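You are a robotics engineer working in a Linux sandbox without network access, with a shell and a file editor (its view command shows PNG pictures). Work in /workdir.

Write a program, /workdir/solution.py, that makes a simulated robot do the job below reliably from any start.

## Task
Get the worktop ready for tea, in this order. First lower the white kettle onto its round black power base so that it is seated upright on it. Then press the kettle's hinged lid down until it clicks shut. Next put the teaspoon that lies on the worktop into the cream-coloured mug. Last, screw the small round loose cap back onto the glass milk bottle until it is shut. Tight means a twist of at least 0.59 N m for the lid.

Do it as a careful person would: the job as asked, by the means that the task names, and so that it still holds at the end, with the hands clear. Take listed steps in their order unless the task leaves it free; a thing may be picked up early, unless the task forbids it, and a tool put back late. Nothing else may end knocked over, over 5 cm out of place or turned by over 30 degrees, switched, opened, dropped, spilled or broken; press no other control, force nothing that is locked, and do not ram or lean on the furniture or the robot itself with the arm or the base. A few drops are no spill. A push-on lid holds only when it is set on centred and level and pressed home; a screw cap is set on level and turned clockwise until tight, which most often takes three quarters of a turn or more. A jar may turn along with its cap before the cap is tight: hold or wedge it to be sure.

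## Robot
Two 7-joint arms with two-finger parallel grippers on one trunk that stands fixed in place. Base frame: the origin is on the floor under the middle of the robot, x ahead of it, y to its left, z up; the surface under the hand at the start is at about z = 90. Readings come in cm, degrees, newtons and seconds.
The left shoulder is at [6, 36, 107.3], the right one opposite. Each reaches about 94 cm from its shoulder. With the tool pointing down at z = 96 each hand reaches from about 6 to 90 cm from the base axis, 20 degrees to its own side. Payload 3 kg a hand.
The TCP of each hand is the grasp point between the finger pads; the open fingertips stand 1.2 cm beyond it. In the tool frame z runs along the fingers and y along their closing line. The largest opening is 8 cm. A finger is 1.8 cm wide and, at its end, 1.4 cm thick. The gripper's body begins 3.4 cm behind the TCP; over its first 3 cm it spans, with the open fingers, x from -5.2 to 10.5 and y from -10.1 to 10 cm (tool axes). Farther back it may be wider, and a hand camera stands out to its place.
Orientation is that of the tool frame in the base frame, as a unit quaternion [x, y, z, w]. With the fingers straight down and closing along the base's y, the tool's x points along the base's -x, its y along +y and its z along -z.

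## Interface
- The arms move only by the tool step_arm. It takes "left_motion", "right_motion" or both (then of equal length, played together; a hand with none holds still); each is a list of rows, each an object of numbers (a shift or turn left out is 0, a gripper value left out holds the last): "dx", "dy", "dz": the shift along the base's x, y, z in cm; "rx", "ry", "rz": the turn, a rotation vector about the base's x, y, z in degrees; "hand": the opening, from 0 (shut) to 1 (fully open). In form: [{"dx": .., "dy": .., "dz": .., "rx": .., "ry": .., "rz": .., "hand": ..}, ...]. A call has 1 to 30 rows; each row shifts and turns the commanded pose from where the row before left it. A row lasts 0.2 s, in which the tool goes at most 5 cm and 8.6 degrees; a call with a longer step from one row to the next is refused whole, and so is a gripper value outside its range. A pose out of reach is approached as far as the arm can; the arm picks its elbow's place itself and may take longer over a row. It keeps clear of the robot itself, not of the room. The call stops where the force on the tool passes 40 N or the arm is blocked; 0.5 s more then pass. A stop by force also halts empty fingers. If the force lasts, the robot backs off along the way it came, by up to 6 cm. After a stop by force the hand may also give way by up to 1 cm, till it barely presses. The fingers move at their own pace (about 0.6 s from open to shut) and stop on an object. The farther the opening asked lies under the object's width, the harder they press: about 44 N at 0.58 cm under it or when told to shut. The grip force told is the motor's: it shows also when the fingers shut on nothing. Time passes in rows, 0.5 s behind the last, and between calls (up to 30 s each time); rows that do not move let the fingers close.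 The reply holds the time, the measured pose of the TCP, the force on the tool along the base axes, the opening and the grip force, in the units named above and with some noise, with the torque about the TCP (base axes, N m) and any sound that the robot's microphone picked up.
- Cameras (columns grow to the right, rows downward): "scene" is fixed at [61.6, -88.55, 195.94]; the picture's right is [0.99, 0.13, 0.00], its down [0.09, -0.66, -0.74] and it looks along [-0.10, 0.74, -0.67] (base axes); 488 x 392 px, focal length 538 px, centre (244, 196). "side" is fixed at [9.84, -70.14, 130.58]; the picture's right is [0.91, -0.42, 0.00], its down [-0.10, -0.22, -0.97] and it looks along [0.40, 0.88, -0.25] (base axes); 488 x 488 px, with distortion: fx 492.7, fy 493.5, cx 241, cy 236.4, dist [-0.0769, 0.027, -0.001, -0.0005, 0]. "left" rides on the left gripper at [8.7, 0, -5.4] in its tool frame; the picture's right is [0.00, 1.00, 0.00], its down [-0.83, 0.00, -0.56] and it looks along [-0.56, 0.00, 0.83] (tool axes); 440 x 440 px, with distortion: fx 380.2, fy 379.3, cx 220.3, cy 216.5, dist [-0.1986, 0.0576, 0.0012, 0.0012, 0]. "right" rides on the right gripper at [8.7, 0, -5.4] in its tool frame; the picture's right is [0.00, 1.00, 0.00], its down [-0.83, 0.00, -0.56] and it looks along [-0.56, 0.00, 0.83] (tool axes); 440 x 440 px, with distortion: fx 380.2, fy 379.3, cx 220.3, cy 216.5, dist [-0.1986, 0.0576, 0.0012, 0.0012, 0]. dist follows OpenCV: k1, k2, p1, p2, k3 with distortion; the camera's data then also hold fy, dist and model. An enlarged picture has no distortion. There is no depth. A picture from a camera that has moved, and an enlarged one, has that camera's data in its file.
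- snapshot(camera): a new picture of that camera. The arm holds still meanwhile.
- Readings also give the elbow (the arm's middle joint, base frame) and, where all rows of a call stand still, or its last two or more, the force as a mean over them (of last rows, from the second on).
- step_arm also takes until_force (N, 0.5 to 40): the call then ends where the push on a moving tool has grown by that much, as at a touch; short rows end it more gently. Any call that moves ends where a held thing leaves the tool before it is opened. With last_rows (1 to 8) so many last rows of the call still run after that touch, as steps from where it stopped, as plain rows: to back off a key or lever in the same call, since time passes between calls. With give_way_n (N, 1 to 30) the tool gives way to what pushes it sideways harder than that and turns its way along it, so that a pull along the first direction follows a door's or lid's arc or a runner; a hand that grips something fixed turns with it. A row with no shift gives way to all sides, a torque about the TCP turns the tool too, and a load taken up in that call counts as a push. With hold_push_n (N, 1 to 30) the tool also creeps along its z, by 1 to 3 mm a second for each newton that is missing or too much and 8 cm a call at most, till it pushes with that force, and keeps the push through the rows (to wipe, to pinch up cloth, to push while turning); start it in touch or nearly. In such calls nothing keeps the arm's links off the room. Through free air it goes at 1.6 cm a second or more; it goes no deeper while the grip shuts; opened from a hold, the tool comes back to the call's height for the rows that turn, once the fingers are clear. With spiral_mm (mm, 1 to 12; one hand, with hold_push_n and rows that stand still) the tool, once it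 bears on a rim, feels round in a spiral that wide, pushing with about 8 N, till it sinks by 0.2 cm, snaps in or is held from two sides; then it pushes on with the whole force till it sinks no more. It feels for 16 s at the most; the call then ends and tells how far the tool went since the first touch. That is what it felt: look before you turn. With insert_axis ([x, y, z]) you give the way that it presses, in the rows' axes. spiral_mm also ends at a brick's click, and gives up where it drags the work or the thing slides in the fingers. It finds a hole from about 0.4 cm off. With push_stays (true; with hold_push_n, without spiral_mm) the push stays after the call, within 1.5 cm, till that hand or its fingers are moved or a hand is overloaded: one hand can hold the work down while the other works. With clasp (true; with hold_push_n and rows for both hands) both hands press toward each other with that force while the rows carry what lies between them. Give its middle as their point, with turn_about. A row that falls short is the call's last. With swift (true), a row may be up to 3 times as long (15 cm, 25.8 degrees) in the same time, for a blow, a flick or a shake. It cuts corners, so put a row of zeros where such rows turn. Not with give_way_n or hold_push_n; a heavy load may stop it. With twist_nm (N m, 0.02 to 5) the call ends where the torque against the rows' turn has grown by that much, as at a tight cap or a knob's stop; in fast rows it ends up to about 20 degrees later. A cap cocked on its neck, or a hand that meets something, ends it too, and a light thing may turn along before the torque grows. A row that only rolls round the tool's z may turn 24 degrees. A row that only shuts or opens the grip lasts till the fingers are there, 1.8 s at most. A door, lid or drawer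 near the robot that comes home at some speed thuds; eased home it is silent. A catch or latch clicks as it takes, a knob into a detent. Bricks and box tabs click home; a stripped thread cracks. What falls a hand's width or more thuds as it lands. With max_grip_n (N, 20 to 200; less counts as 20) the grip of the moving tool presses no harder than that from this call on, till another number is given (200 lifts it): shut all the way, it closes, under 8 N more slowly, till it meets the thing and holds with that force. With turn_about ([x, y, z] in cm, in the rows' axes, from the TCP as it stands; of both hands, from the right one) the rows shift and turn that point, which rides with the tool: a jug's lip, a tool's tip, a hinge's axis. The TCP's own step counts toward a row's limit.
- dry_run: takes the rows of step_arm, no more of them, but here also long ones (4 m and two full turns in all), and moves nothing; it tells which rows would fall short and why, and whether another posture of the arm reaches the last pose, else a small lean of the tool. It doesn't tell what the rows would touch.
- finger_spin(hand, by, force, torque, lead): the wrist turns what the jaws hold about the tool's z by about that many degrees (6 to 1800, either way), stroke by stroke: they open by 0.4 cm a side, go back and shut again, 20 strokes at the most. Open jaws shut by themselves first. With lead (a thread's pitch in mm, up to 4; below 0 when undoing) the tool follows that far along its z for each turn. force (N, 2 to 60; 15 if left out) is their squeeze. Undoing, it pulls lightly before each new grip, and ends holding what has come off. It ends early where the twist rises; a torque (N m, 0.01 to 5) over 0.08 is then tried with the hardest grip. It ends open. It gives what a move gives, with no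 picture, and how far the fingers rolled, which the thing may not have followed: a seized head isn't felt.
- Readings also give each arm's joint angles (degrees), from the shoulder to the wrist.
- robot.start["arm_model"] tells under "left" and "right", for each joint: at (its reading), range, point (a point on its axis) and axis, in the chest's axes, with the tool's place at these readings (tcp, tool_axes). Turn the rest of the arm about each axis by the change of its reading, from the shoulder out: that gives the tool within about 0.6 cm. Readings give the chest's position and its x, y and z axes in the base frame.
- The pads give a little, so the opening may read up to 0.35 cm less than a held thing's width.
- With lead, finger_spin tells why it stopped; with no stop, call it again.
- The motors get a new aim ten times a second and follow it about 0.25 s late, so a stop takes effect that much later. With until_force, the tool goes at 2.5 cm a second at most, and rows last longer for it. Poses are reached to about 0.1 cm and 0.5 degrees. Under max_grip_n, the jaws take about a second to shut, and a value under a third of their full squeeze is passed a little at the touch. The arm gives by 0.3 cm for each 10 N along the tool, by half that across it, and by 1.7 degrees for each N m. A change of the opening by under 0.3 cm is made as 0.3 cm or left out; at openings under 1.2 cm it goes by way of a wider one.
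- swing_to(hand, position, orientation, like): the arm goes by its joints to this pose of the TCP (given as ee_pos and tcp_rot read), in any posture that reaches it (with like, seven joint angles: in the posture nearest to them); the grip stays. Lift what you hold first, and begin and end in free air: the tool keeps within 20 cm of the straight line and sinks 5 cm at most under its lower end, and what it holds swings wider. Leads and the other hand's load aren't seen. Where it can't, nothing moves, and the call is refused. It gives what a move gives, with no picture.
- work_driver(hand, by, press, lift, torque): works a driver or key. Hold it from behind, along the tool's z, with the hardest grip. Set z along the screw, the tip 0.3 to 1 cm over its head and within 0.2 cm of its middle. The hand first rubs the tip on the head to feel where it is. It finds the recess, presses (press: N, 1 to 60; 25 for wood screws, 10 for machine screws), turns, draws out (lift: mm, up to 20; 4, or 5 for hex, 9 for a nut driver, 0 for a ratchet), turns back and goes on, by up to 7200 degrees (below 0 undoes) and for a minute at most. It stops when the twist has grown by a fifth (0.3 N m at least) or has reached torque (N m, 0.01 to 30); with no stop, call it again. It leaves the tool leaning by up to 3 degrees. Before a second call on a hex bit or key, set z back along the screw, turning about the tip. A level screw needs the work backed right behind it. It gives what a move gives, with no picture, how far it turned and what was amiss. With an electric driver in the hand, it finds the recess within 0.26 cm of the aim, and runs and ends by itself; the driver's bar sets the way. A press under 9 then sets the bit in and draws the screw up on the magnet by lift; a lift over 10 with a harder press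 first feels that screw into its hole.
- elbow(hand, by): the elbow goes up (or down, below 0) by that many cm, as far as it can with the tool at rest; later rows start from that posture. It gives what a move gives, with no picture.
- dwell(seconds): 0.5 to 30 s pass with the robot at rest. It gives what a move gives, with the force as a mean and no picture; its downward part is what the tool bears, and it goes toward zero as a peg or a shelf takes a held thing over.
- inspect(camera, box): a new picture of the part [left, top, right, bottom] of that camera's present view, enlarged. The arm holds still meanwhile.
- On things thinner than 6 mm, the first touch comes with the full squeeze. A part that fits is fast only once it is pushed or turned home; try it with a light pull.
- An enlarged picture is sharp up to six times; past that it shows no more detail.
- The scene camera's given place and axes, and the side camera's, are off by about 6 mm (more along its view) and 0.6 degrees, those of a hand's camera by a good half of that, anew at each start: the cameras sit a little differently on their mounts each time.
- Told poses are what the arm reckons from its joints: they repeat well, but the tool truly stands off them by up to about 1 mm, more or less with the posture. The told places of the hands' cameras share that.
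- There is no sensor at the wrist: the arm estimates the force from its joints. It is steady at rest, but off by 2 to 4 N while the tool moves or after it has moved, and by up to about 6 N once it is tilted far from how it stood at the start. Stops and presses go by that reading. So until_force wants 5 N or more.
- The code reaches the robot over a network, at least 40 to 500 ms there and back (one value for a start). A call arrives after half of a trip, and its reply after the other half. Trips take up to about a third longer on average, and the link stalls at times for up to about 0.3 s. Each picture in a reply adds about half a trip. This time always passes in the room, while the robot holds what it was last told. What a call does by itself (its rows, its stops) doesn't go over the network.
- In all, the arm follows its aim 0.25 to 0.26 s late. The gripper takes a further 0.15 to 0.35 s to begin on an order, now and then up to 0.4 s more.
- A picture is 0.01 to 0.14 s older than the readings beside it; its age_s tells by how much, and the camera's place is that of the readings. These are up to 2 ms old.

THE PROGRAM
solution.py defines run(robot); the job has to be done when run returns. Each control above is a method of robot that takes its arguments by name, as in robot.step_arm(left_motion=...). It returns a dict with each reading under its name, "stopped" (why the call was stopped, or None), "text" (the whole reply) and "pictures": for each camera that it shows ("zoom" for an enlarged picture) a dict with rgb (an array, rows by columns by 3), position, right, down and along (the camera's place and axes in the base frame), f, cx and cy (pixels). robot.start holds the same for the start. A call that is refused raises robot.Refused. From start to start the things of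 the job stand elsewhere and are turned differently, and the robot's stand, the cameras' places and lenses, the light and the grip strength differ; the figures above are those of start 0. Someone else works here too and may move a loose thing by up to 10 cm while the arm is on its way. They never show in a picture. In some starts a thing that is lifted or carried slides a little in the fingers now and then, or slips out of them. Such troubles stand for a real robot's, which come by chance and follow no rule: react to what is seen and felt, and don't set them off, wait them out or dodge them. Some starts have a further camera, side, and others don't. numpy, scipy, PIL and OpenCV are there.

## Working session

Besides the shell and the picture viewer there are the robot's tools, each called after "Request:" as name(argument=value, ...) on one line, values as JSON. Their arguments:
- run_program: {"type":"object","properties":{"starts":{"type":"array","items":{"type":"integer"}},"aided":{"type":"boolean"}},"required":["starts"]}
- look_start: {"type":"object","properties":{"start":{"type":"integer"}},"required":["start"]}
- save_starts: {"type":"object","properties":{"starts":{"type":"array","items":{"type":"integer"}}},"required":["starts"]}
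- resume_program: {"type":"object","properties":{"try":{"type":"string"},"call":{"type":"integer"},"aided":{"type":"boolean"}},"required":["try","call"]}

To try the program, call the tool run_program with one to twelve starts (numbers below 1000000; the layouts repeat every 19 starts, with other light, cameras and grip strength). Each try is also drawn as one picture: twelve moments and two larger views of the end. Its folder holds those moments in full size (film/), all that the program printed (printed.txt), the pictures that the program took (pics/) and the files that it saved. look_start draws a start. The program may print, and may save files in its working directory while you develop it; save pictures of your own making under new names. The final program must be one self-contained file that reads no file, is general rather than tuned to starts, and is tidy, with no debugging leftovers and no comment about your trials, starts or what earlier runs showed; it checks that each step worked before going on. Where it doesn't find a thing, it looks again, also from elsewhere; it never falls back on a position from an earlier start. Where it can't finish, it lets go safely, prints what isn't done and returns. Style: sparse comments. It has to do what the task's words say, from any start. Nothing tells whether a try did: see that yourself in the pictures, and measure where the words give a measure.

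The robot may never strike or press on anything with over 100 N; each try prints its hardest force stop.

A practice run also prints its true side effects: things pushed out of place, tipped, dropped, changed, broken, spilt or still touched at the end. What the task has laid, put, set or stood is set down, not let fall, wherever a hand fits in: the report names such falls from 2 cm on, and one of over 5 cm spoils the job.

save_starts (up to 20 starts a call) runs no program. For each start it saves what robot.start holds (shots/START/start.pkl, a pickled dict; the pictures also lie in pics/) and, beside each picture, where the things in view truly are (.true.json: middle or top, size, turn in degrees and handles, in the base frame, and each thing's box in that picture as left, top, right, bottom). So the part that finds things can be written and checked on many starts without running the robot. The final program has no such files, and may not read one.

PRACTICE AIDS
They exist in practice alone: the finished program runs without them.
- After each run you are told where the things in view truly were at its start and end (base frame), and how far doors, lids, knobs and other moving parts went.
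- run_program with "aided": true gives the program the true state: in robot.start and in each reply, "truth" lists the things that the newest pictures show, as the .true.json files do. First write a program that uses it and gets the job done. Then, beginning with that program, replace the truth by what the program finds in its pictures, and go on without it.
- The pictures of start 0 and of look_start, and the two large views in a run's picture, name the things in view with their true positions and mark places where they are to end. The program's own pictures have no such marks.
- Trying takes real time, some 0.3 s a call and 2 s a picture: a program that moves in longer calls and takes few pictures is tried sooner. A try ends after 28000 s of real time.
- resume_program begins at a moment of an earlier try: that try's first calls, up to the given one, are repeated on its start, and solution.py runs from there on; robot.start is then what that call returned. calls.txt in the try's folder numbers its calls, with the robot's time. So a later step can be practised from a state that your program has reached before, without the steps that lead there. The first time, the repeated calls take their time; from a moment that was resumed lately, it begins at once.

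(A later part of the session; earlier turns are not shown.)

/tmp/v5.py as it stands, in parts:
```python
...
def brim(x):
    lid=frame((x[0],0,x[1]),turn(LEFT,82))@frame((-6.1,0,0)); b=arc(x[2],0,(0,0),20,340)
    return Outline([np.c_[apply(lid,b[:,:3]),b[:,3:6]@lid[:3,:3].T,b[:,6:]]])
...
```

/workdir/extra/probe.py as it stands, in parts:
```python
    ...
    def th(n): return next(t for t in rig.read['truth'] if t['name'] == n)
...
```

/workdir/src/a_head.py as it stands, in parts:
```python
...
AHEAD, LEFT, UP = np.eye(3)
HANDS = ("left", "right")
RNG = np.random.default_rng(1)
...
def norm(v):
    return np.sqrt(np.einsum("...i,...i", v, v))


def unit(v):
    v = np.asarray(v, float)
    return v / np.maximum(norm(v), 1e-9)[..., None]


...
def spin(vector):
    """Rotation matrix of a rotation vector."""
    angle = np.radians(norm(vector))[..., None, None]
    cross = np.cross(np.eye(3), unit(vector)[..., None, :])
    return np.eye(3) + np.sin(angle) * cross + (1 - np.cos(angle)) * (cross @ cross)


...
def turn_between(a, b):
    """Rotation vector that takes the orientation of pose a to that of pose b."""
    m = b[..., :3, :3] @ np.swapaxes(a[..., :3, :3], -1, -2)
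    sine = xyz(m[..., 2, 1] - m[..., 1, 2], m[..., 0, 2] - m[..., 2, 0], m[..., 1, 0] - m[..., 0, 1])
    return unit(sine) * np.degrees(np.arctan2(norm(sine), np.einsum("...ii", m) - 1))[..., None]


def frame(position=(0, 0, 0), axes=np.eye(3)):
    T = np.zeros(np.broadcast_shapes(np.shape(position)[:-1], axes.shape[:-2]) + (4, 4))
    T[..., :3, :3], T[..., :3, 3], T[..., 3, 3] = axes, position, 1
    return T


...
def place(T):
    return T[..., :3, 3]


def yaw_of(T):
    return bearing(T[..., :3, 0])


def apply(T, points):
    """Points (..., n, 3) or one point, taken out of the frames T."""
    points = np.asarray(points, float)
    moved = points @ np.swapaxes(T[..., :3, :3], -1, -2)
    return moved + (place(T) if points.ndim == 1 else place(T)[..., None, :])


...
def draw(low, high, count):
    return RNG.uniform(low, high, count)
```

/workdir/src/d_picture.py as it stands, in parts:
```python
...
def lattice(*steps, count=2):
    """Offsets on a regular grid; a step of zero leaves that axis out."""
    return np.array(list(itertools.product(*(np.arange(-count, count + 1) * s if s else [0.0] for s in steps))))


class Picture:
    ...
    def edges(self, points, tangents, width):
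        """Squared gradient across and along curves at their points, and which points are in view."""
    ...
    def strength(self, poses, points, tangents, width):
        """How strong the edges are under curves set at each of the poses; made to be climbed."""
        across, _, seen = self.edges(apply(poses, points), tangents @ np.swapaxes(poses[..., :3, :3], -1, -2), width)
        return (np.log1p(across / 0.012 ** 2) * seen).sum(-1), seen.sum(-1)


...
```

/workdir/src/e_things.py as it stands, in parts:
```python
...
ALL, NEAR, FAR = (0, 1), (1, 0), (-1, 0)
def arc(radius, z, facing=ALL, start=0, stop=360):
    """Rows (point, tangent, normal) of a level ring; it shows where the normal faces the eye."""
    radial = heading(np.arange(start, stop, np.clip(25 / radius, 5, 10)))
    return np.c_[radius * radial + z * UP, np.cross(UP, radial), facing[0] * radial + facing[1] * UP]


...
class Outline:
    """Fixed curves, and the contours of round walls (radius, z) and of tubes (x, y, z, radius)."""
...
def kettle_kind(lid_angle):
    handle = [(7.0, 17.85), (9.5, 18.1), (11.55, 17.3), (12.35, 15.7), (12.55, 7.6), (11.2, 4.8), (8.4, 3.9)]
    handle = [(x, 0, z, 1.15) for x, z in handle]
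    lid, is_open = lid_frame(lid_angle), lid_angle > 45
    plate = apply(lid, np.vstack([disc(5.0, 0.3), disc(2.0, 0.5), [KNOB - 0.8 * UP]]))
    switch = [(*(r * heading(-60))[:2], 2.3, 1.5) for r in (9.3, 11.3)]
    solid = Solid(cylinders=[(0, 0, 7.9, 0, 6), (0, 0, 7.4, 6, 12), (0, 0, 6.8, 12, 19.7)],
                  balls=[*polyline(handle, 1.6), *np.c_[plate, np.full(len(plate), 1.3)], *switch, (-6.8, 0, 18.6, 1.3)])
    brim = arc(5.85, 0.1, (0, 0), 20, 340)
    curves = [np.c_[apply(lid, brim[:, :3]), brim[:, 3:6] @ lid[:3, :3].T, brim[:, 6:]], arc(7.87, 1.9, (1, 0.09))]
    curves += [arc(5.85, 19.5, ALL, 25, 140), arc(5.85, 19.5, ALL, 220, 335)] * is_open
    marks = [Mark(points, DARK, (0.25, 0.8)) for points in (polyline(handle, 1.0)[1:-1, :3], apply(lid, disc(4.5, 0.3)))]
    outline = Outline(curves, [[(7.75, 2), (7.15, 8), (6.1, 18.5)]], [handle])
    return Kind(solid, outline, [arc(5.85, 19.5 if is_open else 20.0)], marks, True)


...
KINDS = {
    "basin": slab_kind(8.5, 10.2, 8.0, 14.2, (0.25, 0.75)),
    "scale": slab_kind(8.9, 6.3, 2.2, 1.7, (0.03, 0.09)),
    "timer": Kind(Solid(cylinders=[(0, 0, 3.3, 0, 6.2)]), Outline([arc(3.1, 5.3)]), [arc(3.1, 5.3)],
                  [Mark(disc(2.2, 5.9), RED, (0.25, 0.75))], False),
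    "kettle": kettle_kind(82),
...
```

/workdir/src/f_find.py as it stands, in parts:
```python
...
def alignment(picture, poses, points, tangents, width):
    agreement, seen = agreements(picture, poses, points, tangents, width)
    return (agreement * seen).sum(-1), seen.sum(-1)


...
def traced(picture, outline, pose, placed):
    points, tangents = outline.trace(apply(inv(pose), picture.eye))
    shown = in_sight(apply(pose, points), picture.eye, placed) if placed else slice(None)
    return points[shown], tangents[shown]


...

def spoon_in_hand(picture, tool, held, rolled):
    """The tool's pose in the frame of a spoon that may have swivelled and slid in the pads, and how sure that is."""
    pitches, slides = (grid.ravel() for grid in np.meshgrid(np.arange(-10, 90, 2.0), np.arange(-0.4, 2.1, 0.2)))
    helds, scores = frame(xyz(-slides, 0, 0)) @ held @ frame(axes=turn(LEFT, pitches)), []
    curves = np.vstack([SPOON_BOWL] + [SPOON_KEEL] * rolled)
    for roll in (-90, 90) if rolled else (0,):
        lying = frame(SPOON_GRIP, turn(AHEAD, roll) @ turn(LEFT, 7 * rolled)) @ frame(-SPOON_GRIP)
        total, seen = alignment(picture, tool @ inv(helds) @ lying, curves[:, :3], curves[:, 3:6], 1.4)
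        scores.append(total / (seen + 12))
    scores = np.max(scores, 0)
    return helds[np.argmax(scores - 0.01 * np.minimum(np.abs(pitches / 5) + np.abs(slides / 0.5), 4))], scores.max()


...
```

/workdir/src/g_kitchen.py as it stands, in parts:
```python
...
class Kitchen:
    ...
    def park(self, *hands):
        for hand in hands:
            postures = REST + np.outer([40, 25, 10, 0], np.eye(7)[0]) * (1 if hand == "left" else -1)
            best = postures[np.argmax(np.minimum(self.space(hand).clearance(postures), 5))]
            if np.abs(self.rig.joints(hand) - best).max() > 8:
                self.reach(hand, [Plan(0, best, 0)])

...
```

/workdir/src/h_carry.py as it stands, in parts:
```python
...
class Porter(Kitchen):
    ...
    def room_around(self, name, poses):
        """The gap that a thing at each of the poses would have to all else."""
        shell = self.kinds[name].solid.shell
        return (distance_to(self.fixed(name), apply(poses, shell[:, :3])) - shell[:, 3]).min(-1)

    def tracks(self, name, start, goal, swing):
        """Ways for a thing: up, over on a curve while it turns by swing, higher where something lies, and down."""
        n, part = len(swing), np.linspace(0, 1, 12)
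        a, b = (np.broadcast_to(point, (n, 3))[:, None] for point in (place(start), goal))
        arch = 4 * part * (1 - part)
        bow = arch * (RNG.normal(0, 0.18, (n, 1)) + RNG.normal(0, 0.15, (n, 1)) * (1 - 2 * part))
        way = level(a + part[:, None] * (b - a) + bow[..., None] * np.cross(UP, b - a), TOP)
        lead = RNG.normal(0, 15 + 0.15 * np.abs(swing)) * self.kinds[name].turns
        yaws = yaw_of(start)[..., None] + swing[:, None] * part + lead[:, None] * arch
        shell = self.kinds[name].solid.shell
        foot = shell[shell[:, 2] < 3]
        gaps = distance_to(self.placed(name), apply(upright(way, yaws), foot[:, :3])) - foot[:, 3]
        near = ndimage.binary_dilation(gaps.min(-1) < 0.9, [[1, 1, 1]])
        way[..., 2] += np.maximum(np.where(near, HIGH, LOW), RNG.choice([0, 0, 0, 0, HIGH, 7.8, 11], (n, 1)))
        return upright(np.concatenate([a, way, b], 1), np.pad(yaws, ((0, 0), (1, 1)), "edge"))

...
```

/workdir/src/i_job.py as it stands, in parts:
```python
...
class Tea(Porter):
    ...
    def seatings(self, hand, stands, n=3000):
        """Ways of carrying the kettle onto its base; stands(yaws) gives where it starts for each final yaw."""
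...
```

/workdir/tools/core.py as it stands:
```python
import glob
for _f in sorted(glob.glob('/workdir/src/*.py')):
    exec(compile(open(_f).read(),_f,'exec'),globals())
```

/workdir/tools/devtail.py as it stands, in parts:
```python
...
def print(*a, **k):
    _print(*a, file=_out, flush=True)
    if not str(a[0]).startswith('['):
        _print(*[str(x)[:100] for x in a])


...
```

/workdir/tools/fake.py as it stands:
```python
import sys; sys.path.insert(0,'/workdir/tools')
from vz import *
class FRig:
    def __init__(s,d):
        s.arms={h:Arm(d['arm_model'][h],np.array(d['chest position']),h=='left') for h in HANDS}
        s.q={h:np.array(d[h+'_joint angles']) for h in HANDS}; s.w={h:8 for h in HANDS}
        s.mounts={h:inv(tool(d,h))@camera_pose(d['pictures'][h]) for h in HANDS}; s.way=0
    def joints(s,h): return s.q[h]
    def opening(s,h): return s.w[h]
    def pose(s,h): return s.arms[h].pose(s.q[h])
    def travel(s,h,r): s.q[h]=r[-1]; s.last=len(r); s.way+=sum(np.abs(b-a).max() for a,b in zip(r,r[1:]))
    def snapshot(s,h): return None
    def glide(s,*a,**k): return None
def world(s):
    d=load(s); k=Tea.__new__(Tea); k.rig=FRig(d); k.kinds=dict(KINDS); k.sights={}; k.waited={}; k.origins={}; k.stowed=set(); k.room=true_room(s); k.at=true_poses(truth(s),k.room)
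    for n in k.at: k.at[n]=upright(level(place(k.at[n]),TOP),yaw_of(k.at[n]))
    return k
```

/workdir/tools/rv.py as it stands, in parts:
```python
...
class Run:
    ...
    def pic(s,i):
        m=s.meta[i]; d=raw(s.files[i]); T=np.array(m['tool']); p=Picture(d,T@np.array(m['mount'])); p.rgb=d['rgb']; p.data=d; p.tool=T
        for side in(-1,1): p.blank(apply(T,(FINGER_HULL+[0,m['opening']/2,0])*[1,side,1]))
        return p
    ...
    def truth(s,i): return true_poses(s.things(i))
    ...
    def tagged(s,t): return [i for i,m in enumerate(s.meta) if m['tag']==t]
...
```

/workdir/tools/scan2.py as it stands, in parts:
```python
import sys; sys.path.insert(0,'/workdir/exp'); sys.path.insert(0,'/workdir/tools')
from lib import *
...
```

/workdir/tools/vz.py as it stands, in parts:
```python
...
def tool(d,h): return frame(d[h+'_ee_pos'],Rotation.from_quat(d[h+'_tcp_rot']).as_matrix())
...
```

View /workdir/viz/a.png

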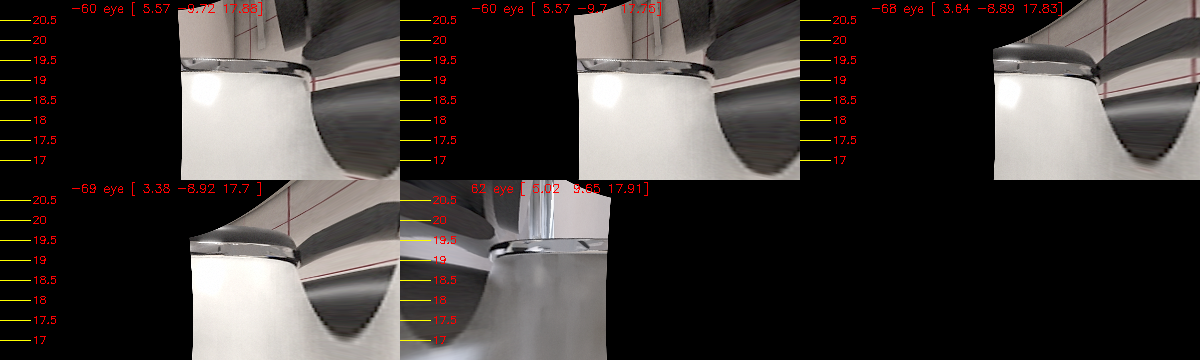

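```bash
cd /workdir && cat > exp/kih.py <<'EOF'
import sys; sys.path.insert(0,'/workdir/tools')
from rv import *
def true_full(th):
    """full pose from truth points"""
    k,l,s=th['kettle'],th.get('kettle lid'),th.get('kettle switch')
    A=[(3.1,0,9.8),(12.5,0,11.3)]; B=[k['centre'],k['handles'][0]]
    if l: A.append((6.2,0,19.9)); B.append(l['pivot'])
    if l and l['now']>80: A.append((7.3,0,27.6)); B.append(l['handles'][0])
    if s: A.append((3.75,-6.5,2.2)); B.append(s['pivot'])
    return np.array(A,float),np.array(B,float)
def pts(th):
    k,l,s=th['kettle'],th.get('kettle lid'),th.get('kettle switch')
    return {'c':k['centre'],'h':k['handles'][0],**({'p':l['pivot'],'k':l['handles'][0]} if l else {}),**({'s':s['pivot']} if s else {})}
def now(R,i): return {t['name']:t for t in R.meta[i]['truth']}
CLOSE=Outline([KINDS['kettle'].outline.curves, *(arc(5.98,z,NEAR,a,360) for z in (19.17,19.52) for a in (0,2.5))],[[(7.75, 2), (7.15, 8), (6.05, 18.5)]],[[(x,0,z,1.15) for x,z in [(7.0, 17.85), (9.5, 18.1), (11.55, 17.3), (12.35, 15.7), (12.55, 7.6), (11.2, 4.8), (8.4, 3.9)]]])
def kih(picture,pose,pivot,reach=0.8,stay=0.04):
    first=pose
    for step in reach/2.0**np.arange(1,5):
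        o=lattice(0.4*step,*[5*step]*3)
        trials=pose@frame(pivot+o[:,:1]*AHEAD,spin(o[:,1:]))@frame(-pivot)
        total,seen=picture.strength(trials,*traced(picture,CLOSE,pose,[(pose,KINDS['kettle'].solid)]),step*20)
        strayed=norm(turn_between(first,trials))/5+norm(apply(trials,pivot)-apply(first,pivot))/0.5
        pose=trials[np.argmax(np.log(total/(seen+5)+1e-3)-stay*strayed**2)]
    return pose
def like(p,pose):
    a,s=alignment(p,pose,*traced(p,CLOSE,pose,[(pose,KINDS['kettle'].solid)]),2.2); return a/(s+12)
if __name__=='__main__':
  ims=[]
  for r,s in((32,6),(33,9)):
    R=Run(r,s); g=R.tagged('gripped')
    for i in g:
        K=R.truth(i-1)['kettle']; p=R.pic(i); held=inv(K)@p.tool; pivot=place(held)
        t0=time.time(); K0=kih(p,K,pivot); dt=time.time()-t0; bias=inv(K)@K0
        print(r,i,'outer' if apply(held,[8.7,0,-5.4])[0]>10 else 'inner','bias',turn_between(np.eye(4),bias),apply(bias,pivot)-pivot,'like %.2f %.2f'%(like(p,K),like(p,K0)),'%.2fs'%dt)
        P0={k:apply(inv(K),np.array(v,float)) for k,v in pts(now(R,i-1)).items()}
        for j in range(i+1,i+3):
            q=R.pic(j); Kj=kih(q,q.tool@inv(held)@bias,pivot); E=Kj@inv(bias)
            P=pts(now(R,j)); ks=[k for k in P if k in P0]
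            rot,_=Rotation.align_vectors(np.array([P[k] for k in ks])-np.mean([P[k] for k in ks],0),np.array([P0[k] for k in ks])-np.mean([P0[k] for k in ks],0))
            Tt=frame(np.mean([P[k] for k in ks],0)-rot.apply(np.mean([P0[k] for k in ks],0)),rot.as_matrix())
            nom=q.tool@inv(held)
            print('    ',j,'true',turn_between(np.eye(4),inv(nom)@Tt),place(inv(nom)@Tt),now(R,j)['kettle']['tilt'],ks,'est',turn_between(np.eye(4),inv(nom)@E),place(inv(nom)@E),'like %.2f'%like(q,Kj))
EOF
python3 exp/kih.py
```

```text
32 13 inner bias [-1.49  0.01  0.01] [-0.04  0.    0.  ] like 0.44 0.55 0.24s
     14 true [-0.5  -2.89 -0.67] [ 1.03 -0.07 -0.39] 4 ['c', 'h', 'p', 'k', 's'] est [ 0.8  -2.   -0.72] [ 0.63  0.37 -0.31] like 0.56
     15 true [-0.42 -3.41 -0.93] [ 1.17 -0.   -0.46] 4 ['c', 'h', 'p', 'k', 's'] est [ 1.04 -1.77 -1.97] [ 0.53  0.64 -0.27] like 0.62
32 19 inner bias [-1.24 -0.53  2.25] [-0.1  0.  -0. ] like 0.45 0.54 0.23s
     20 true [ 0.14 -0.01  0.35] [ 0.06 -0.01  0.06] 1 ['c', 'h', 'p', 'k', 's'] est [0.5  0.02 0.5 ] [-0.01  0.08  0.  ] like 0.57
     21 true [ 0.21 -0.4   0.28] [0.16 0.01 0.01] 0 ['c', 'h', 'p', 'k', 's'] est [ 0.5  -0.22  0.76] [ 0.05  0.04 -0.03] like 0.57
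32 25 inner bias [-1.01  0.78 -0.73] [-0.04  0.    0.  ] like 0.31 0.47 0.23s
     26 true [ 0.02 -0.09 -0.14] [0.07 0.12 0.13] 1 ['c', 'h', 'p', 'k', 's'] est [-0.5  -0.49  0.27] [ 0.16 -0.2  -0.07] like 0.48
     27 true [ 0.16  0.1  -0.06] [0.   0.14 0.15] 1 ['c', 'h', 'p', 'k', 's'] est [-0.5  -0.25  0.01] [ 0.06 -0.16 -0.03] like 0.52
32 31 inner bias [-1.49  0.03  0.28] [-0.06  0.    0.  ] like 0.46 0.60 0.24s
     32 true [1.58 2.9  0.29] [-0.97  0.35  0.53] 4 ['c', 'h', 'p', 'k', 's'] est [-1.75 -0.02  0.5 ] [ 0.01 -0.62  0.01] like 0.46
     33 true [1.46 3.02 0.19] [-1.    0.36  0.56] 4 ['c', 'h', 'p', 'k', 's'] est [0.99 2.77 0.42] [-0.98  0.24  0.42] like 0.57
32 37 inner bias [-1.24 -0.52  0.5 ] [-0.12  0.    0.  ] like 0.35 0.53 0.24s
     38 true [ 0.06 -0.09 -0.48] [-0.01  0.04 -0.01] 1 ['c', 'h', 'p', 'k', 's'] est [ 0. -0. -0.] [-0.  0.  0.] like 0.58
     39 true [-0.02 -0.01 -0.18] [-0.03 -0.02  0.04] 1 ['c', 'h', 'p', 'k', 's'] est [0.25 0.01 0.5 ] [-0.  0.  0.] like 0.59
32 43 inner bias [-1.74 -0.52  1.25] [-0.16  0.    0.  ] like 0.30 0.55 0.23s
     44 true [ 0.17 -3.77  0.24] [ 1.24  0.   -0.47] 5 ['c', 'h', 'p', 'k', 's'] est [ 0.58 -3.49  0.13] [ 1.17  0.17 -0.52] like 0.50
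     45 true [ 0.06 -3.97  0.15] [ 1.31 -0.04 -0.51] 5 ['c', 'h', 'p', 'k', 's'] est [ 1.41 -2.79 -2.11] [ 1.1   0.77 -0.39] like 0.48
32 49 inner bias [-0.98 -0.78  2.  ] [-0.24 -0.    0.  ] like 0.39 0.56 0.23s
     50 true [-0.06  0.08  0.17] [ 0.01 -0.03  0.02] 0 ['c', 'h', 'p', 'k', 's'] est [0.49 0.03 0.51] [-0.05  0.08  0.01] like 0.57
     51 true [-0.12 -0.31 -0.31] [ 0.1  -0.01 -0.02] 1 ['c', 'h', 'p', 'k', 's'] est [ 0.01 -1.46  1.54] [ 0.44 -0.22 -0.21] like 0.50
32 55 inner bias [-0.74 -1.01  1.75] [-0.2  0.   0. ] like 0.39 0.51 0.24s
     56 true [ 0.15 -0.1  -0.11] [ 0.04  0.03 -0.03] 2 ['c', 'h', 'p', 'k', 's'] est [0.24 0.02 0.51] [-0.05  0.    0.  ] like 0.53
     57 true [0.21 0.15 0.31] [-0.03  0.01 -0.01] 2 ['c', 'h', 'p', 'k', 's'] est [0.24 0.02 0.5 ] [-0.05  0.    0.  ] like 0.53
32 61 inner bias [-1.28 -0.03 -0.97] [-0.08  0.    0.  ] like 0.43 0.57 0.25s
     62 true [ 0.01 -0.15  0.03] [ 0.02 -0.03 -0.03] 2 ['c', 'h', 'p', 'k', 's'] est [ 0.48 -0.46  1.77] [ 0.03 -0.09 -0.06] like 0.51
     63 true [ 0.12 -0.07  0.05] [ 0.02 -0.01  0.01] 2 ['c', 'h', 'p', 'k', 's'] est [ 0.47 -1.18  3.03] [ 0.22 -0.27 -0.17] like 0.44
32 67 inner bias [-1.5 -1.5  0.5] [-0.12 -0.   -0.  ] like 0.22 0.48 0.22s
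     68 true [ 0.09  0.06 -0.14] [-0.03  0.04  0.01] 1 ['c', 'h', 'p', 'k', 's'] est [-0.02  0.44 -0.78] [-0.1   0.11  0.06] like 0.50
     69 true [ 0.17 -0.16 -0.21] [ 0.03  0.04 -0.  ] 1 ['c', 'h', 'p', 'k', 's'] est [0.98 0.77 0.26] [-0.3   0.27  0.11] like 0.47
33 11 outer bias [ 3.97  2.74 -6.78] [-0.2 -0.  -0. ] like 0.43 0.48 0.23s
     12 true [-0.08 -0.17 -0.08] [-0.03 -0.01  0.02] 1 ['c', 'h', 'p', 'k', 's'] est [ 0.02 -0.04  0.5 ] [-0.11 -0.05  0.  ] like 0.48
     13 true [-0.11 -0.22 -0.14] [-0.03 -0.01  0.01] 1 ['c', 'h', 'p', 'k', 's'] est [ 0.02 -0.04  0.5 ] [-0.11 -0.05  0.  ] like 0.46
33 16 outer bias [ 4.88  3.46 -6.92] [ 0. -0.  0.] like 0.40 0.48 0.23s
     17 true [-0.45 -2.94 -1.05] [ 1.15 -0.03 -0.43] 5 ['c', 'h', 'p', 'k', 's'] est [-1.46 -1.58 -0.1 ] [ 0.62 -0.46 -0.24] like 0.56
     18 true [-0.38 -3.28 -0.85] [ 1.2  -0.   -0.45] 4 ['c', 'h', 'p', 'k', 's'] est [-1.48 -1.85  0.13] [ 0.7  -0.5  -0.28] like 0.58
33 21 outer bias [ 3.52  1.25 -1.71] [0. 0. 0.] like 0.19 0.38 0.22s
     22 true [-1.14 -3.28 -1.44] [ 1.37 -0.45 -0.5 ] 5 ['c', 'h', 'p', 'k', 's'] est [-1.4  -4.52  0.96] [ 1.43 -0.6  -0.7 ] like 0.32
     23 true [-1.04 -3.62 -1.95] [ 1.49 -0.4  -0.53] 4 ['c', 'h', 'p', 'k', 's'] est [-1.39 -4.27  0.98] [ 1.35 -0.6  -0.66] like 0.35
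33 26 inner bias [-0.49  0.76 -1.75] [0.2 0.  0. ] like 0.42 0.56 0.23s
     27 true [-0.52 -2.7  -3.12] [ 1.27 -0.12 -0.32] 5 ['c', 'h', 'p', 'k', 's'] est [-0.62 -2.53 -1.68] [ 0.84  0.08 -0.42] like 0.63
     28 true [-0.71 -2.8  -3.11] [ 1.32 -0.15 -0.35] 3 ['c', 'h', 'p', 'k', 's'] est [-1.13 -3.   -2.43] [ 0.98  0.04 -0.49] like 0.61
33 31 outer bias [ 0.25 -2.5   1.51] [0.12 0.   0.01] like 0.37 0.42 0.15s
     32 true [-0.07  0.6  -0.16] [-0.14 -0.07  0.08] 3 ['c', 'h', 'p', 'k', 's'] est [-0.83 -0.03  1.21] [ 0.06 -0.44  0.  ] like 0.42
     33 true [ 0.02  0.71 -0.31] [-0.15 -0.02  0.09] 2 ['c', 'h', 'p', 'k', 's'] est [ 0.03 -0.25 -0.5 ] [ 0.04  0.09 -0.04] like 0.48
33 36 outer bias [-0.24 -0.5   0.74] [0.22 0.01 0.01] like 0.39 0.43 0.15s
     37 true [-0.23 -3.15 -1.2 ] [ 1.28  0.06 -0.44] 5 ['c', 'h', 'p', 'k', 's'] est [-0.46 -1.76 -0.51] [ 0.63 -0.06 -0.28] like 0.42
     38 true [-0.53 -3.19 -0.9 ] [ 1.31 -0.05 -0.48] 4 ['c', 'h', 'p', 'k', 's'] est [ 0.04 -2.01 -1.74] [ 0.75  0.29 -0.32] like 0.43
```

```bash
cd /workdir && cat > exp/kih2.py <<'EOF'
import sys; sys.path.insert(0,'/workdir/exp')
from kih import *
def snapped(picture,pose):
    points,tangents=traced(picture,CLOSE,pose,[(pose,KINDS['kettle'].solid)])
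    offsets=np.arange(-0.3,0.31,0.015)[:,None]
    trials=points+offsets[...,None]*unit(np.cross(tangents,points-apply(inv(pose),picture.eye)))
    across,along,seen=picture.edges(apply(pose,trials),tangents@pose[:3,:3].T,1.4)
    merit=(across-3*along)*seen*np.exp(-(offsets/0.25)**2)
    clear=merit.max(0)>0.012**2
    return trials[merit.argmax(0),np.arange(len(points))][clear],tangents[clear]
SPREAD=np.array([0.5,0.15,0.08,1.5,4,3])
def track(picture,pose,pivot,edges,n=500,W=(5.5,5.5,3.5,3.5,2.2,2.2,1.4,1.4,1.4),stay=0.01):
    def poses(m): return pose@frame(pivot+m[...,:3],spin(m[...,3:]))@frame(-pivot)
    moves=RNG.normal(0,SPREAD,(n,6))*RNG.uniform(0,1.3,(n,1))
    for width in W:
        total,seen=picture.strength(poses(moves),*edges,width)
        best=moves[np.argsort(stay*norm(moves/SPREAD)**2-np.log(total/(seen+5)+1e-3))[:25]]
        moves=RNG.multivariate_normal(best.mean(0),2.5*np.cov(best.T),n)
    return poses(best.mean(0))
def cases():
  for r,s in((32,6),(33,9)):
    R=Run(r,s); g=R.tagged('gripped')
    for i in g:
        K=R.truth(i-1)['kettle']; p=R.pic(i); held=inv(K)@p.tool
        P0={k:apply(inv(K),np.array(v,float)) for k,v in pts(now(R,i-1)).items()}; out=[]
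        for j in [i,i+1,i+2]+([42] if (r,i)==(33,36) else [])*0:
            P=pts(now(R,j)); ks=[k for k in P if k in P0]
            rot,_=Rotation.align_vectors(np.array([P[k] for k in ks])-np.mean([P[k] for k in ks],0),np.array([P0[k] for k in ks])-np.mean([P0[k] for k in ks],0))
            out.append((R.pic(j),frame(np.mean([P[k] for k in ks],0)-rot.apply(np.mean([P0[k] for k in ks],0)),rot.as_matrix())))
        yield r,i,K,held,out
if __name__=='__main__':
    for r,i,K,held,out in cases():
        p=out[0][0]; e=snapped(p,K); pivot=place(held)
        print(r,i,'outer' if apply(held,[8.7,0,-5.4])[0]>10 else 'inner',len(e[0]))
        for q,Tt in out:
            nom=q.tool@inv(held); t0=time.time(); E=track(q,nom,pivot,e); a,s=alignment(q,E,*e,1.4); a0,s0=alignment(q,nom,*e,1.4)
            print('    true',turn_between(np.eye(4),inv(nom)@Tt),place(inv(nom)@Tt),'est',turn_between(np.eye(4),inv(nom)@E),place(inv(nom)@E),'like %.2f %.2f'%(a0/(s0+5),a/(s+5)),'%.2fs'%(time.time()-t0))
EOF
python3 exp/kih2.py
```

```text
32 13 inner 68
    true [-0.15 -0.47 -0.26] [0.16 0.01 0.04] est [-0.09 -0.07  0.  ] [ 0.02 -0.08 -0.02] like 0.79 0.78 0.16s
    true [-0.5  -2.89 -0.67] [ 1.03 -0.07 -0.39] est [ 0.12 -2.58  0.22] [ 0.86 -0.   -0.43] like 0.39 0.74 0.16s
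    true [-0.42 -3.41 -0.93] [ 1.17 -0.   -0.46] est [ 0.22 -2.84  0.17] [ 0.94  0.03 -0.47] like 0.34 0.76 0.14s
32 19 inner 65
    true [ 0.18 -0.28  0.06] [ 0.11  0.02 -0.01] est [ 0.04 -0.03  0.05] [0.01 0.01 0.  ] like 0.79 0.79 0.12s
    true [ 0.14 -0.01  0.35] [ 0.06 -0.01  0.06] est [ 0.21 -0.26  0.49] [ 0.07 -0.02 -0.02] like 0.75 0.75 0.13s
    true [ 0.21 -0.4   0.28] [0.16 0.01 0.01] est [ 0.24 -0.4   0.6 ] [ 0.11 -0.03 -0.05] like 0.70 0.74 0.13s
32 25 inner 64
    true [0.03 0.19 0.09] [-0.02  0.1   0.12] est [ 0.15  0.   -0.1 ] [-0.01  0.06  0.02] like 0.76 0.75 0.12s
    true [ 0.02 -0.09 -0.14] [0.07 0.12 0.13] est [ 0.11 -0.02 -0.11] [-0.    0.07  0.02] like 0.71 0.70 0.14s
    true [ 0.16  0.1  -0.06] [0.   0.14 0.15] est [ 0.02  0.   -0.15] [-0.01  0.07  0.03] like 0.71 0.72 0.13s
32 31 inner 66
    true [-0.07 -0.05 -0.51] [0.07 0.08 0.09] est [ 0.04 -0.04 -0.06] [0.01 0.01 0.  ] like 0.80 0.80 0.11s
    true [1.58 2.9  0.29] [-0.97  0.35  0.53] est [1.3  2.84 0.82] [-1.01  0.29  0.44] like 0.24 0.75 0.14s
    true [1.46 3.02 0.19] [-1.    0.36  0.56] est [1.31 2.84 0.75] [-1.01  0.29  0.44] like 0.24 0.75 0.13s
32 37 inner 58
    true [-0.  0.  0.] [-0. -0.  0.] est [-0.09 -0.03  0.  ] [ 0.01 -0.01 -0.  ] like 0.81 0.81 0.11s
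    true [ 0.06 -0.09 -0.48] [-0.01  0.04 -0.01] est [-0.03 -0.04 -0.03] [ 0.01 -0.   -0.  ] like 0.82 0.81 0.14s
    true [-0.02 -0.01 -0.18] [-0.03 -0.02  0.04] est [-0.05 -0.01  0.07] [ 0.   -0.01 -0.  ] like 0.80 0.80 0.13s
32 43 inner 57
    true [-0.   -0.34 -0.01] [ 0.12 -0.    0.09] est [-0.04 -0.01  0.15] [-0.01 -0.05 -0.01] like 0.80 0.80 0.12s
    true [ 0.17 -3.77  0.24] [ 1.24  0.   -0.47] est [ 0.09 -2.98 -2.06] [ 1.1   0.23 -0.5 ] like 0.16 0.65 0.15s
    true [ 0.06 -3.97  0.15] [ 1.31 -0.04 -0.51] est [-0.26 -3.77 -1.28] [ 1.34  0.07 -0.6 ] like 0.18 0.54 0.15s
32 49 inner 53
    true [0.01 0.15 0.03] [-0.02 -0.    0.01] est [-0.03  0.03  0.03] [-0.01 -0.01 -0.  ] like 0.78 0.79 0.12s
    true [-0.06  0.08  0.17] [ 0.01 -0.03  0.02] est [-0.18 -0.22  0.23] [ 0.08 -0.03 -0.02] like 0.69 0.69 0.13s
    true [-0.12 -0.31 -0.31] [ 0.1  -0.01 -0.02] est [-0.42 -0.9   0.41] [ 0.28 -0.17 -0.13] like 0.59 0.63 0.13s
32 55 inner 49
    true [ 0.03 -0.11 -0.46] [ 0.05  0.02 -0.01] est [-0.01 -0.04  0.  ] [ 0.01  0.   -0.  ] like 0.79 0.79 0.12s
    true [ 0.15 -0.1  -0.11] [ 0.04  0.03 -0.03] est [-0.54 -0.6   0.14] [ 0.19 -0.19 -0.07] like 0.71 0.73 0.13s
    true [0.21 0.15 0.31] [-0.03  0.01 -0.01] est [-0.38 -0.68  0.42] [ 0.2  -0.18 -0.08] like 0.73 0.72 0.13s
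32 61 inner 50
    true [-0.08  0.02  0.11] [-0.01 -0.05  0.  ] est [ 0.05 -0.03 -0.17] [0.03 0.07 0.02] like 0.77 0.74 0.11s
    true [ 0.01 -0.15  0.03] [ 0.02 -0.03 -0.03] est [-0.25 -0.18 -0.6 ] [0.1  0.05 0.02] like 0.67 0.68 0.13s
    true [ 0.12 -0.07  0.05] [ 0.02 -0.01  0.01] est [-0.19 -0.23 -0.37] [0.1  0.03 0.02] like 0.63 0.65 0.13s
32 67 inner 50
    true [ 0.01 -0.05 -0.11] [ 0.03  0.01 -0.  ] est [-0.22  0.08 -0.11] [-0.01 -0.05 -0.01] like 0.80 0.80 0.11s
    true [ 0.09  0.06 -0.14] [-0.03  0.04  0.01] est [-0.46 -0.49  0.87] [ 0.14 -0.24 -0.1 ] like 0.69 0.73 0.13s
    true [ 0.17 -0.16 -0.21] [ 0.03  0.04 -0.  ] est [-0.4  -0.5   0.85] [ 0.15 -0.21 -0.09] like 0.73 0.75 0.14s
33 11 outer 67
    true [ 0.01 -0.18  0.1 ] [-0.02 -0.01  0.08] est [ 0.05 -0.16 -0.  ] [ 0.09  0.03 -0.02] like 0.81 0.80 0.13s
    true [-0.08 -0.17 -0.08] [-0.03 -0.01  0.02] est [ 0.02 -0.1  -0.04] [ 0.08  0.03 -0.01] like 0.81 0.80 0.14s
    true [-0.11 -0.22 -0.14] [-0.03 -0.01  0.01] est [ 0.01 -0.13 -0.06] [ 0.1   0.03 -0.01] like 0.80 0.81 0.15s
33 16 outer 72
    true [-0.03 -0.28 -0.26] [0.17 0.03 0.07] est [ 0.03 -0.13 -0.  ] [ 0.09  0.03 -0.01] like 0.82 0.82 0.12s
    true [-0.45 -2.94 -1.05] [ 1.15 -0.03 -0.43] est [-0.35 -2.81 -0.81] [ 0.88 -0.02 -0.48] like 0.46 0.76 0.14s
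    true [-0.38 -3.28 -0.85] [ 1.2  -0.   -0.45] est [-0.32 -3.18 -0.85] [ 1.   -0.   -0.53] like 0.40 0.78 0.12s
33 21 outer 63
    true [-0.03 -0.32 -1.37] [ 0.38 -0.1  -0.02] est [ 2.17  3.66 -3.37] [-1.54  1.15  0.62] like 0.73 0.52 0.11s
    true [-1.14 -3.28 -1.44] [ 1.37 -0.45 -0.5 ] est [ 1.48 -0.95 -1.44] [-0.31  0.66 -0.13] like 0.32 0.51 0.13s
    true [-1.04 -3.62 -1.95] [ 1.49 -0.4  -0.53] est [ 1.26 -1.07 -2.19] [-0.08  0.67 -0.19] like 0.32 0.55 0.13s
33 26 inner 63
    true [-0.27 -0.56 -2.15] [ 0.55 -0.14  0.05] est [ 0.18 -0.29  0.07] [ 0.11  0.04 -0.03] like 0.80 0.78 0.13s
    true [-0.52 -2.7  -3.12] [ 1.27 -0.12 -0.32] est [-0.34 -2.05  0.3 ] [ 0.73 -0.18 -0.38] like 0.26 0.77 0.15s
    true [-0.71 -2.8  -3.11] [ 1.32 -0.15 -0.35] est [-0.32 -2.21  0.21] [ 0.78 -0.17 -0.4 ] like 0.30 0.72 0.14s
33 31 outer 57
    true [-0.04  0.12 -0.22] [0.06 0.03 0.01] est [-0.78 -0.74  1.29] [ 0.2  -0.47 -0.1 ] like 0.73 0.66 0.12s
    true [-0.07  0.6  -0.16] [-0.14 -0.07  0.08] est [-0.78 -0.29  1.25] [ 0.08 -0.46 -0.03] like 0.68 0.67 0.14s
    true [ 0.02  0.71 -0.31] [-0.15 -0.02  0.09] est [-0.78 -0.07  1.23] [-0.04 -0.48  0.01] like 0.60 0.63 0.13s
33 36 outer 77
    true [ 0.11 -0.42 -0.05] [0.35 0.04 0.06] est [-0.   -0.07 -0.01] [ 0.07  0.01 -0.01] like 0.77 0.77 0.13s
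    true [-0.23 -3.15 -1.2 ] [ 1.28  0.06 -0.44] est [-0.41 -2.94 -0.48] [ 0.95 -0.07 -0.49] like 0.43 0.66 0.12s
    true [-0.53 -3.19 -0.9 ] [ 1.31 -0.05 -0.48] est [-0.5  -3.18 -0.69] [ 1.09 -0.06 -0.55] like 0.39 0.62 0.13s
```

```bash
cd /workdir && cat > exp/kih3.py <<'EOF'
import sys; sys.path.insert(0,'/workdir/exp')
from kih2 import *
def snapped(picture,pose,reach=0.45):
    points,tangents=traced(picture,CLOSE,pose,[(pose,KINDS['kettle'].solid)])
    offsets=np.linspace(-reach,reach,61)[:,None]
    trials=points+offsets[...,None]*unit(np.cross(tangents,points-apply(inv(pose),picture.eye)))
    across,along,seen=picture.edges(apply(pose,trials),tangents@pose[:3,:3].T,1.4)
    merit=(across-3*along)*seen*np.exp(-2*(offsets/reach)**2)
    clear=merit.max(0)>0.012**2
    return trials[merit.argmax(0),np.arange(len(points))][clear],tangents[clear]
def make(mode,W,n=500,stay=0.01,infl=2.5):
  def track(picture,pose,pivot,edges,ref):
    def poses(m): return pose@frame(pivot+m[...,:3],spin(m[...,3:]))@frame(-pivot)
    def contrast(pic,T,width):
        across,_,seen=pic.edges(apply(T,edges[0]),edges[1]@np.swapaxes(T[...,:3,:3],-1,-2),width); return np.log1p(across/0.012**2)*seen
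    moves=RNG.normal(0,SPREAD,(n,6))*RNG.uniform(0,1.3,(n,1))
    for width in W:
        if mode=='align': sc=alignment(picture,poses(moves),*edges,width)[0]/len(edges[0])
        elif mode=='sum': sc=np.log(picture.strength(poses(moves),*edges,width)[0]+1)
        elif mode=='cap':
            c0=contrast(ref[0],ref[1],width); sc=np.minimum(contrast(picture,poses(moves),width),c0).sum(-1)/c0.sum()
        best=moves[np.argsort(stay*norm(moves/SPREAD)**2-sc)[:25]]
        moves=RNG.multivariate_normal(best.mean(0),infl*np.cov(best.T),n)
    return poses(best.mean(0))
  return track
if __name__=='__main__':
    C=list(cases())
    for name,tr in {'align':make('align',(5.5,5.5,3.5,3.5,2.2,2.2,1.4,1.4,1.4)),'sum':make('sum',(5.5,5.5,3.5,3.5,2.2,2.2,1.4,1.4,1.4)),'cap':make('cap',(5.5,5.5,3.5,3.5,2.2,2.2,1.4,1.4,1.4)),
                    'sum35':make('sum',(3.5,3.5,3.5,2.2,2.2,2.2,1.4,1.4,1.4)),'cap35':make('cap',(3.5,3.5,3.5,2.2,2.2,2.2,1.4,1.4,1.4)),'sum.003':make('sum',(5.5,5.5,3.5,3.5,2.2,2.2,1.4,1.4,1.4),stay=.003)}.items():
        errs=[]
        for r,i,K,held,out in C:
            p,T0=out[0]; e=snapped(p,K); pivot=place(held)
            for q,Tt in out[1:]:
                nom=q.tool@inv(held); E=tr(q,nom,pivot,e,(p,K)); Tt=Tt@inv(T0)@K
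                errs.append(norm(place(E)-place(Tt)))
        print(name,'mean %.2f'%np.mean(errs),' '.join('%.0f'%(10*x) for x in errs))
EOF
python3 exp/kih3.py
```

```text
align mean 0.21 2 2 1 3 2 0 3 2 0 1 3 4 4 2 3 2 2 2 0 1 1 2 1 0 2 6 4 2 2 4 1 2
sum mean 0.13 2 1 1 1 1 0 1 1 1 1 5 6 1 0 1 2 1 0 1 2 1 1 1 0 2 3 2 2 1 1 1 1
cap mean 0.13 1 1 1 0 2 1 0 1 1 1 5 6 0 1 1 2 1 1 1 1 1 1 1 1 2 1 2 2 1 0 1 2
sum35 mean 0.13 2 1 1 1 1 0 1 1 1 1 5 6 1 0 1 2 1 0 1 2 1 1 1 1 1 3 3 2 1 0 1 1
cap35 mean 0.13 1 1 1 0 2 1 0 1 1 1 5 6 1 1 1 2 1 0 1 1 1 1 1 1 2 1 2 2 1 0 1 1
sum.003 mean 0.22 2 1 1 1 1 1 1 1 1 1 5 7 1 1 2 2 1 1 1 2 1 1 10 2 18 2 2 2 1 1 1 1
```

```bash
cd /workdir && python3 - <<'EOF'
s=open('src/h_carry.py').read()
s=s.replace("""        bow = arch * (RNG.normal(0, 0.18, (n, 1)) + RNG.normal(0, 0.15, (n, 1)) * (1 - 2 * part))
""","""        bow = arch * (RNG.normal(0, 0.18, (n, 1)) + RNG.normal(0, 0.15, (n, 1)) * (1 - 2 * part)) * WIDE(n)
""")
open('/tmp/h.py','w').write(s)
EOF
cat > exp/l18.py <<'EOF'
import sys; sys.path.insert(0,'/workdir/tools')
from fake import *
import core
exec(open('/tmp/h.py').read(),core.__dict__); exec(open('/workdir/src/i_job.py').read(),core.__dict__)
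import fake; fake.Tea=core.Tea
for w in (2.5,3):
  core.WIDE=lambda n: w
  k=world(18); k.park(*HANDS)
  for n in (3000,20000):
    t=time.time(); p=k.seatings('left',lambda _:k.at['kettle'],n)
    lo=[x for x in p if place(x.track)[:,2].max()<95]
    print(w,n,len(p),len(lo),time.time()-t)
    for x in lo[:2]: print(x.score,np.c_[place(x.track),yaw_of(x.track)].round().astype(int).T)
EOF
OMP_NUM_THREADS=1 python3 exp/l18.py
```

```text
2.5 3000 173 0 6.999174356460571
2.5 20000 120 0 18.908536672592163
3 3000 119 0 8.265178203582764
3 20000 38 0 20.242056846618652
```

```bash
cd /workdir && cat > exp/l18b.py <<'EOF'
import sys; sys.path.insert(0,'/workdir/tools')
from fake import *
import core
exec(open('/tmp/h.py').read(),core.__dict__); exec(open('/workdir/src/i_job.py').read(),core.__dict__)
import fake; fake.Tea=core.Tea
core.WIDE=lambda n: 2.5
k=world(18); k.park(*HANDS); print({n:np.r_[place(p),yaw_of(p)].round() for n,p in k.at.items()})
n=20000; seat=place(k.at['base'])+1.7*UP
tr=k.tracks('kettle',k.at['kettle'],seat,RNG.uniform(-110,30,n))
tr=tr[place(tr)[:,:,2].max(1)<95]; side=place(tr)[:,5,1]<30; tr=tr[side]; print(len(tr))
gap=np.concatenate([k.room_around('kettle',t[:,1:-1]) for t in np.array_split(tr,10)]); print(np.sort(gap.min(1))[-20:]); 
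ok=gap.min(1)>0.5; print(ok.sum())
for t in tr[ok][:3]: print(np.c_[place(t),yaw_of(t)].round().astype(int).T)
EOF
OMP_NUM_THREADS=1 python3 exp/l18b.py
```

```text
{'kettle': array([ 50.,  38.,  90., -90.]), 'base': array([95., 52., 90., 37.]), 'mug': array([65., 34., 90., 97.]), 'spoon': array([72.,  2., 90., 45.]), 'bottle': array([45.,  8., 90., 86.]), 'cap': array([ 55., -12.,  90., -90.]), 'timer': array([69., 53., 90.,  0.]), 'basin': array([ 82., -31.,  90.,   0.]), 'scale': array([75., 20., 90.,  0.])}
3396
[0.14 0.15 0.18 0.35 0.35 0.4  0.41 0.44 0.49 0.61 0.63 0.68 0.7  0.75 0.76 0.82 0.95 0.95 1.08 1.24]
11
[[  50   50   59   66   71   75   78   80   83   85   87   91   95   95]
 [  38   38   23   15   12   14   19   26   35   42   49   52   52   52]
 [  90   94   94   94   94   94   94   94   94   94   94   94   94   92]
 [ -90  -90  -99 -106 -111 -113 -114 -112 -109 -103  -95  -85  -73  -73]]
[[  50   50   59   67   72   76   79   81   83   85   87   91   95   95]
 [  38   38   21   12    9   11   16   24   33   42   49   53   52   52]
 [  90   94   94   94   94   94   94   94   94   94   94   94   94   92]
 [ -90  -90  -93  -97 -101 -106 -110 -116 -121 -127 -134 -140 -147 -147]]
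[[  50   50   59   66   72   76   79   81   83   85   88   91   95   95]
 [  38   38   22   13    9   11   16   24   33   41   48   52   52   52]
 [  90   94   94   94   94   94   94   94   94   94   94   94   94   92]
 [ -90  -90  -94  -97 -102 -106 -111 -116 -122 -128 -134 -141 -148 -148]]
```

```bash
cd /workdir && python3 - <<'EOF'
s=open('src/e_things.py').read()
s=s.replace("""    curves = [np.c_[apply(lid, brim[:, :3]), brim[:, 3:6] @ lid[:3, :3].T, brim[:, 6:]], arc(7.87, 1.9, (1, 0.09))]
""","""    curves = [np.c_[apply(lid, brim[:, :3]), brim[:, 3:6] @ lid[:3, :3].T, brim[:, 6:]],
              arc(7.87, 1.9, (1, 0.09)), arc(6.0, 19.17, NEAR)]
""")
s=s.replace("(6.1, 18.5)]]","(6.05, 18.5)]]")
open('src/e_things.py','w').write(s)

s=open('src/f_find.py').read()
s=s.replace('''def spoon_in_hand(''','''class Imprint:
    """The edges that a gripped thing shows to the hand's camera, by which it is followed if it slips."""
    PLAY = np.array([0.5, 0.15, 0.08, 1.5, 4, 3])

    def __init__(self, picture, kind, pose):
        points, self.tangents = traced(picture, kind.outline, pose, [(pose, kind.solid)])
        offsets = np.linspace(-0.45, 0.45, 61)[:, None]
        trials = points + offsets[..., None] * unit(np.cross(self.tangents, points - apply(inv(pose), picture.eye)))
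        across, along, seen = picture.edges(apply(pose, trials), self.tangents @ pose[:3, :3].T, 1.4)
        merit = (across - 3 * along) * seen * np.exp(-10 * offsets ** 2)
        clear = merit.max(0) > 0.012 ** 2
        self.points, self.tangents = trials[merit.argmax(0), np.arange(len(points))][clear], self.tangents[clear]
        self.first = {width: self.contrast(picture, pose, width) for width in (5.5, 3.5, 2.2, 1.4)}

    def contrast(self, picture, poses, width):
        tangents = self.tangents @ np.swapaxes(poses[..., :3, :3], -1, -2)
        across, _, seen = picture.edges(apply(poses, self.points), tangents, width)
        return np.log1p(across / 0.012 ** 2) * seen

    def follow(self, picture, pose, pivot):
        """The pose to which the thing has shifted and swivelled about the pivot, and how sure that is, up to 1."""
        moves = RNG.normal(0, self.PLAY, (500, 6)) * draw(0, 1.5, (500, 1))
        for width, first in [*self.first.items()] * 0 + [item for item in self.first.items() for _ in range(3)]:
            poses = pose @ frame(pivot + moves[:, :3], spin(moves[:, 3:])) @ frame(-pivot)
            shares = np.minimum(self.contrast(picture, poses, width), first).sum(-1) / (first.sum() + 1)
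            best = np.argsort(0.004 * norm(moves / self.PLAY) ** 2 - shares)[:25]
            moves = RNG.multivariate_normal(moves[best].mean(0), 2.5 * np.cov(moves[best].T), len(moves))
        return poses[best[0]], shares[best[0]]


def spoon_in_hand(''')
s=s.replace("[*self.first.items()] * 0 + [item for item in self.first.items() for _ in range(3)]","[item for item in self.first.items() for _ in range(3)]")
open('src/f_find.py','w').write(s)
EOF
cat > exp/kih4.py <<'EOF'
import sys; sys.path.insert(0,'/workdir/exp')
from kih2 import *
errs=[];sh=[]
for r,i,K,held,out in cases():
    p,T0=out[0]; im=Imprint(p,KINDS['kettle'],K)
    for q,Tt in out[1:]:
        nom=q.tool@inv(held); E,s=im.follow(q,nom,place(held)); Tt=Tt@inv(T0)@K
        errs.append(norm(place(E)-place(Tt))); sh.append(s)
print('mean %.2f'%np.mean(errs),' '.join('%.0f'%(10*x) for x in errs)); print(np.array(sh))
# far along the carry, other background
R=Run(33,9); print([(i,m['tag']) for i,m in enumerate(R.meta)][-5:])
EOF
python3 exp/kih4.py
```

```text
mean 0.17 2 2 1 1 2 2 1 0 1 1 5 7 1 2 3 3 3 1 0 0 1 1 1 1 2 3 3 3 1 0 1 1
[0.83 0.83 0.92 0.92 0.87 0.86 0.87 0.86 0.97 0.97 0.71 0.69 0.83 0.8  0.87 0.85 0.83 0.83 0.84 0.83 0.99 0.99 0.95 0.95 0.9  0.89 0.88 0.88 0.98 0.96 0.94 0.93]
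[(38, 'lifted'), (39, 'locate kettle'), (40, 'confirm kettle'), (41, 'confirm kettle'), (42, 'lifted')]
```

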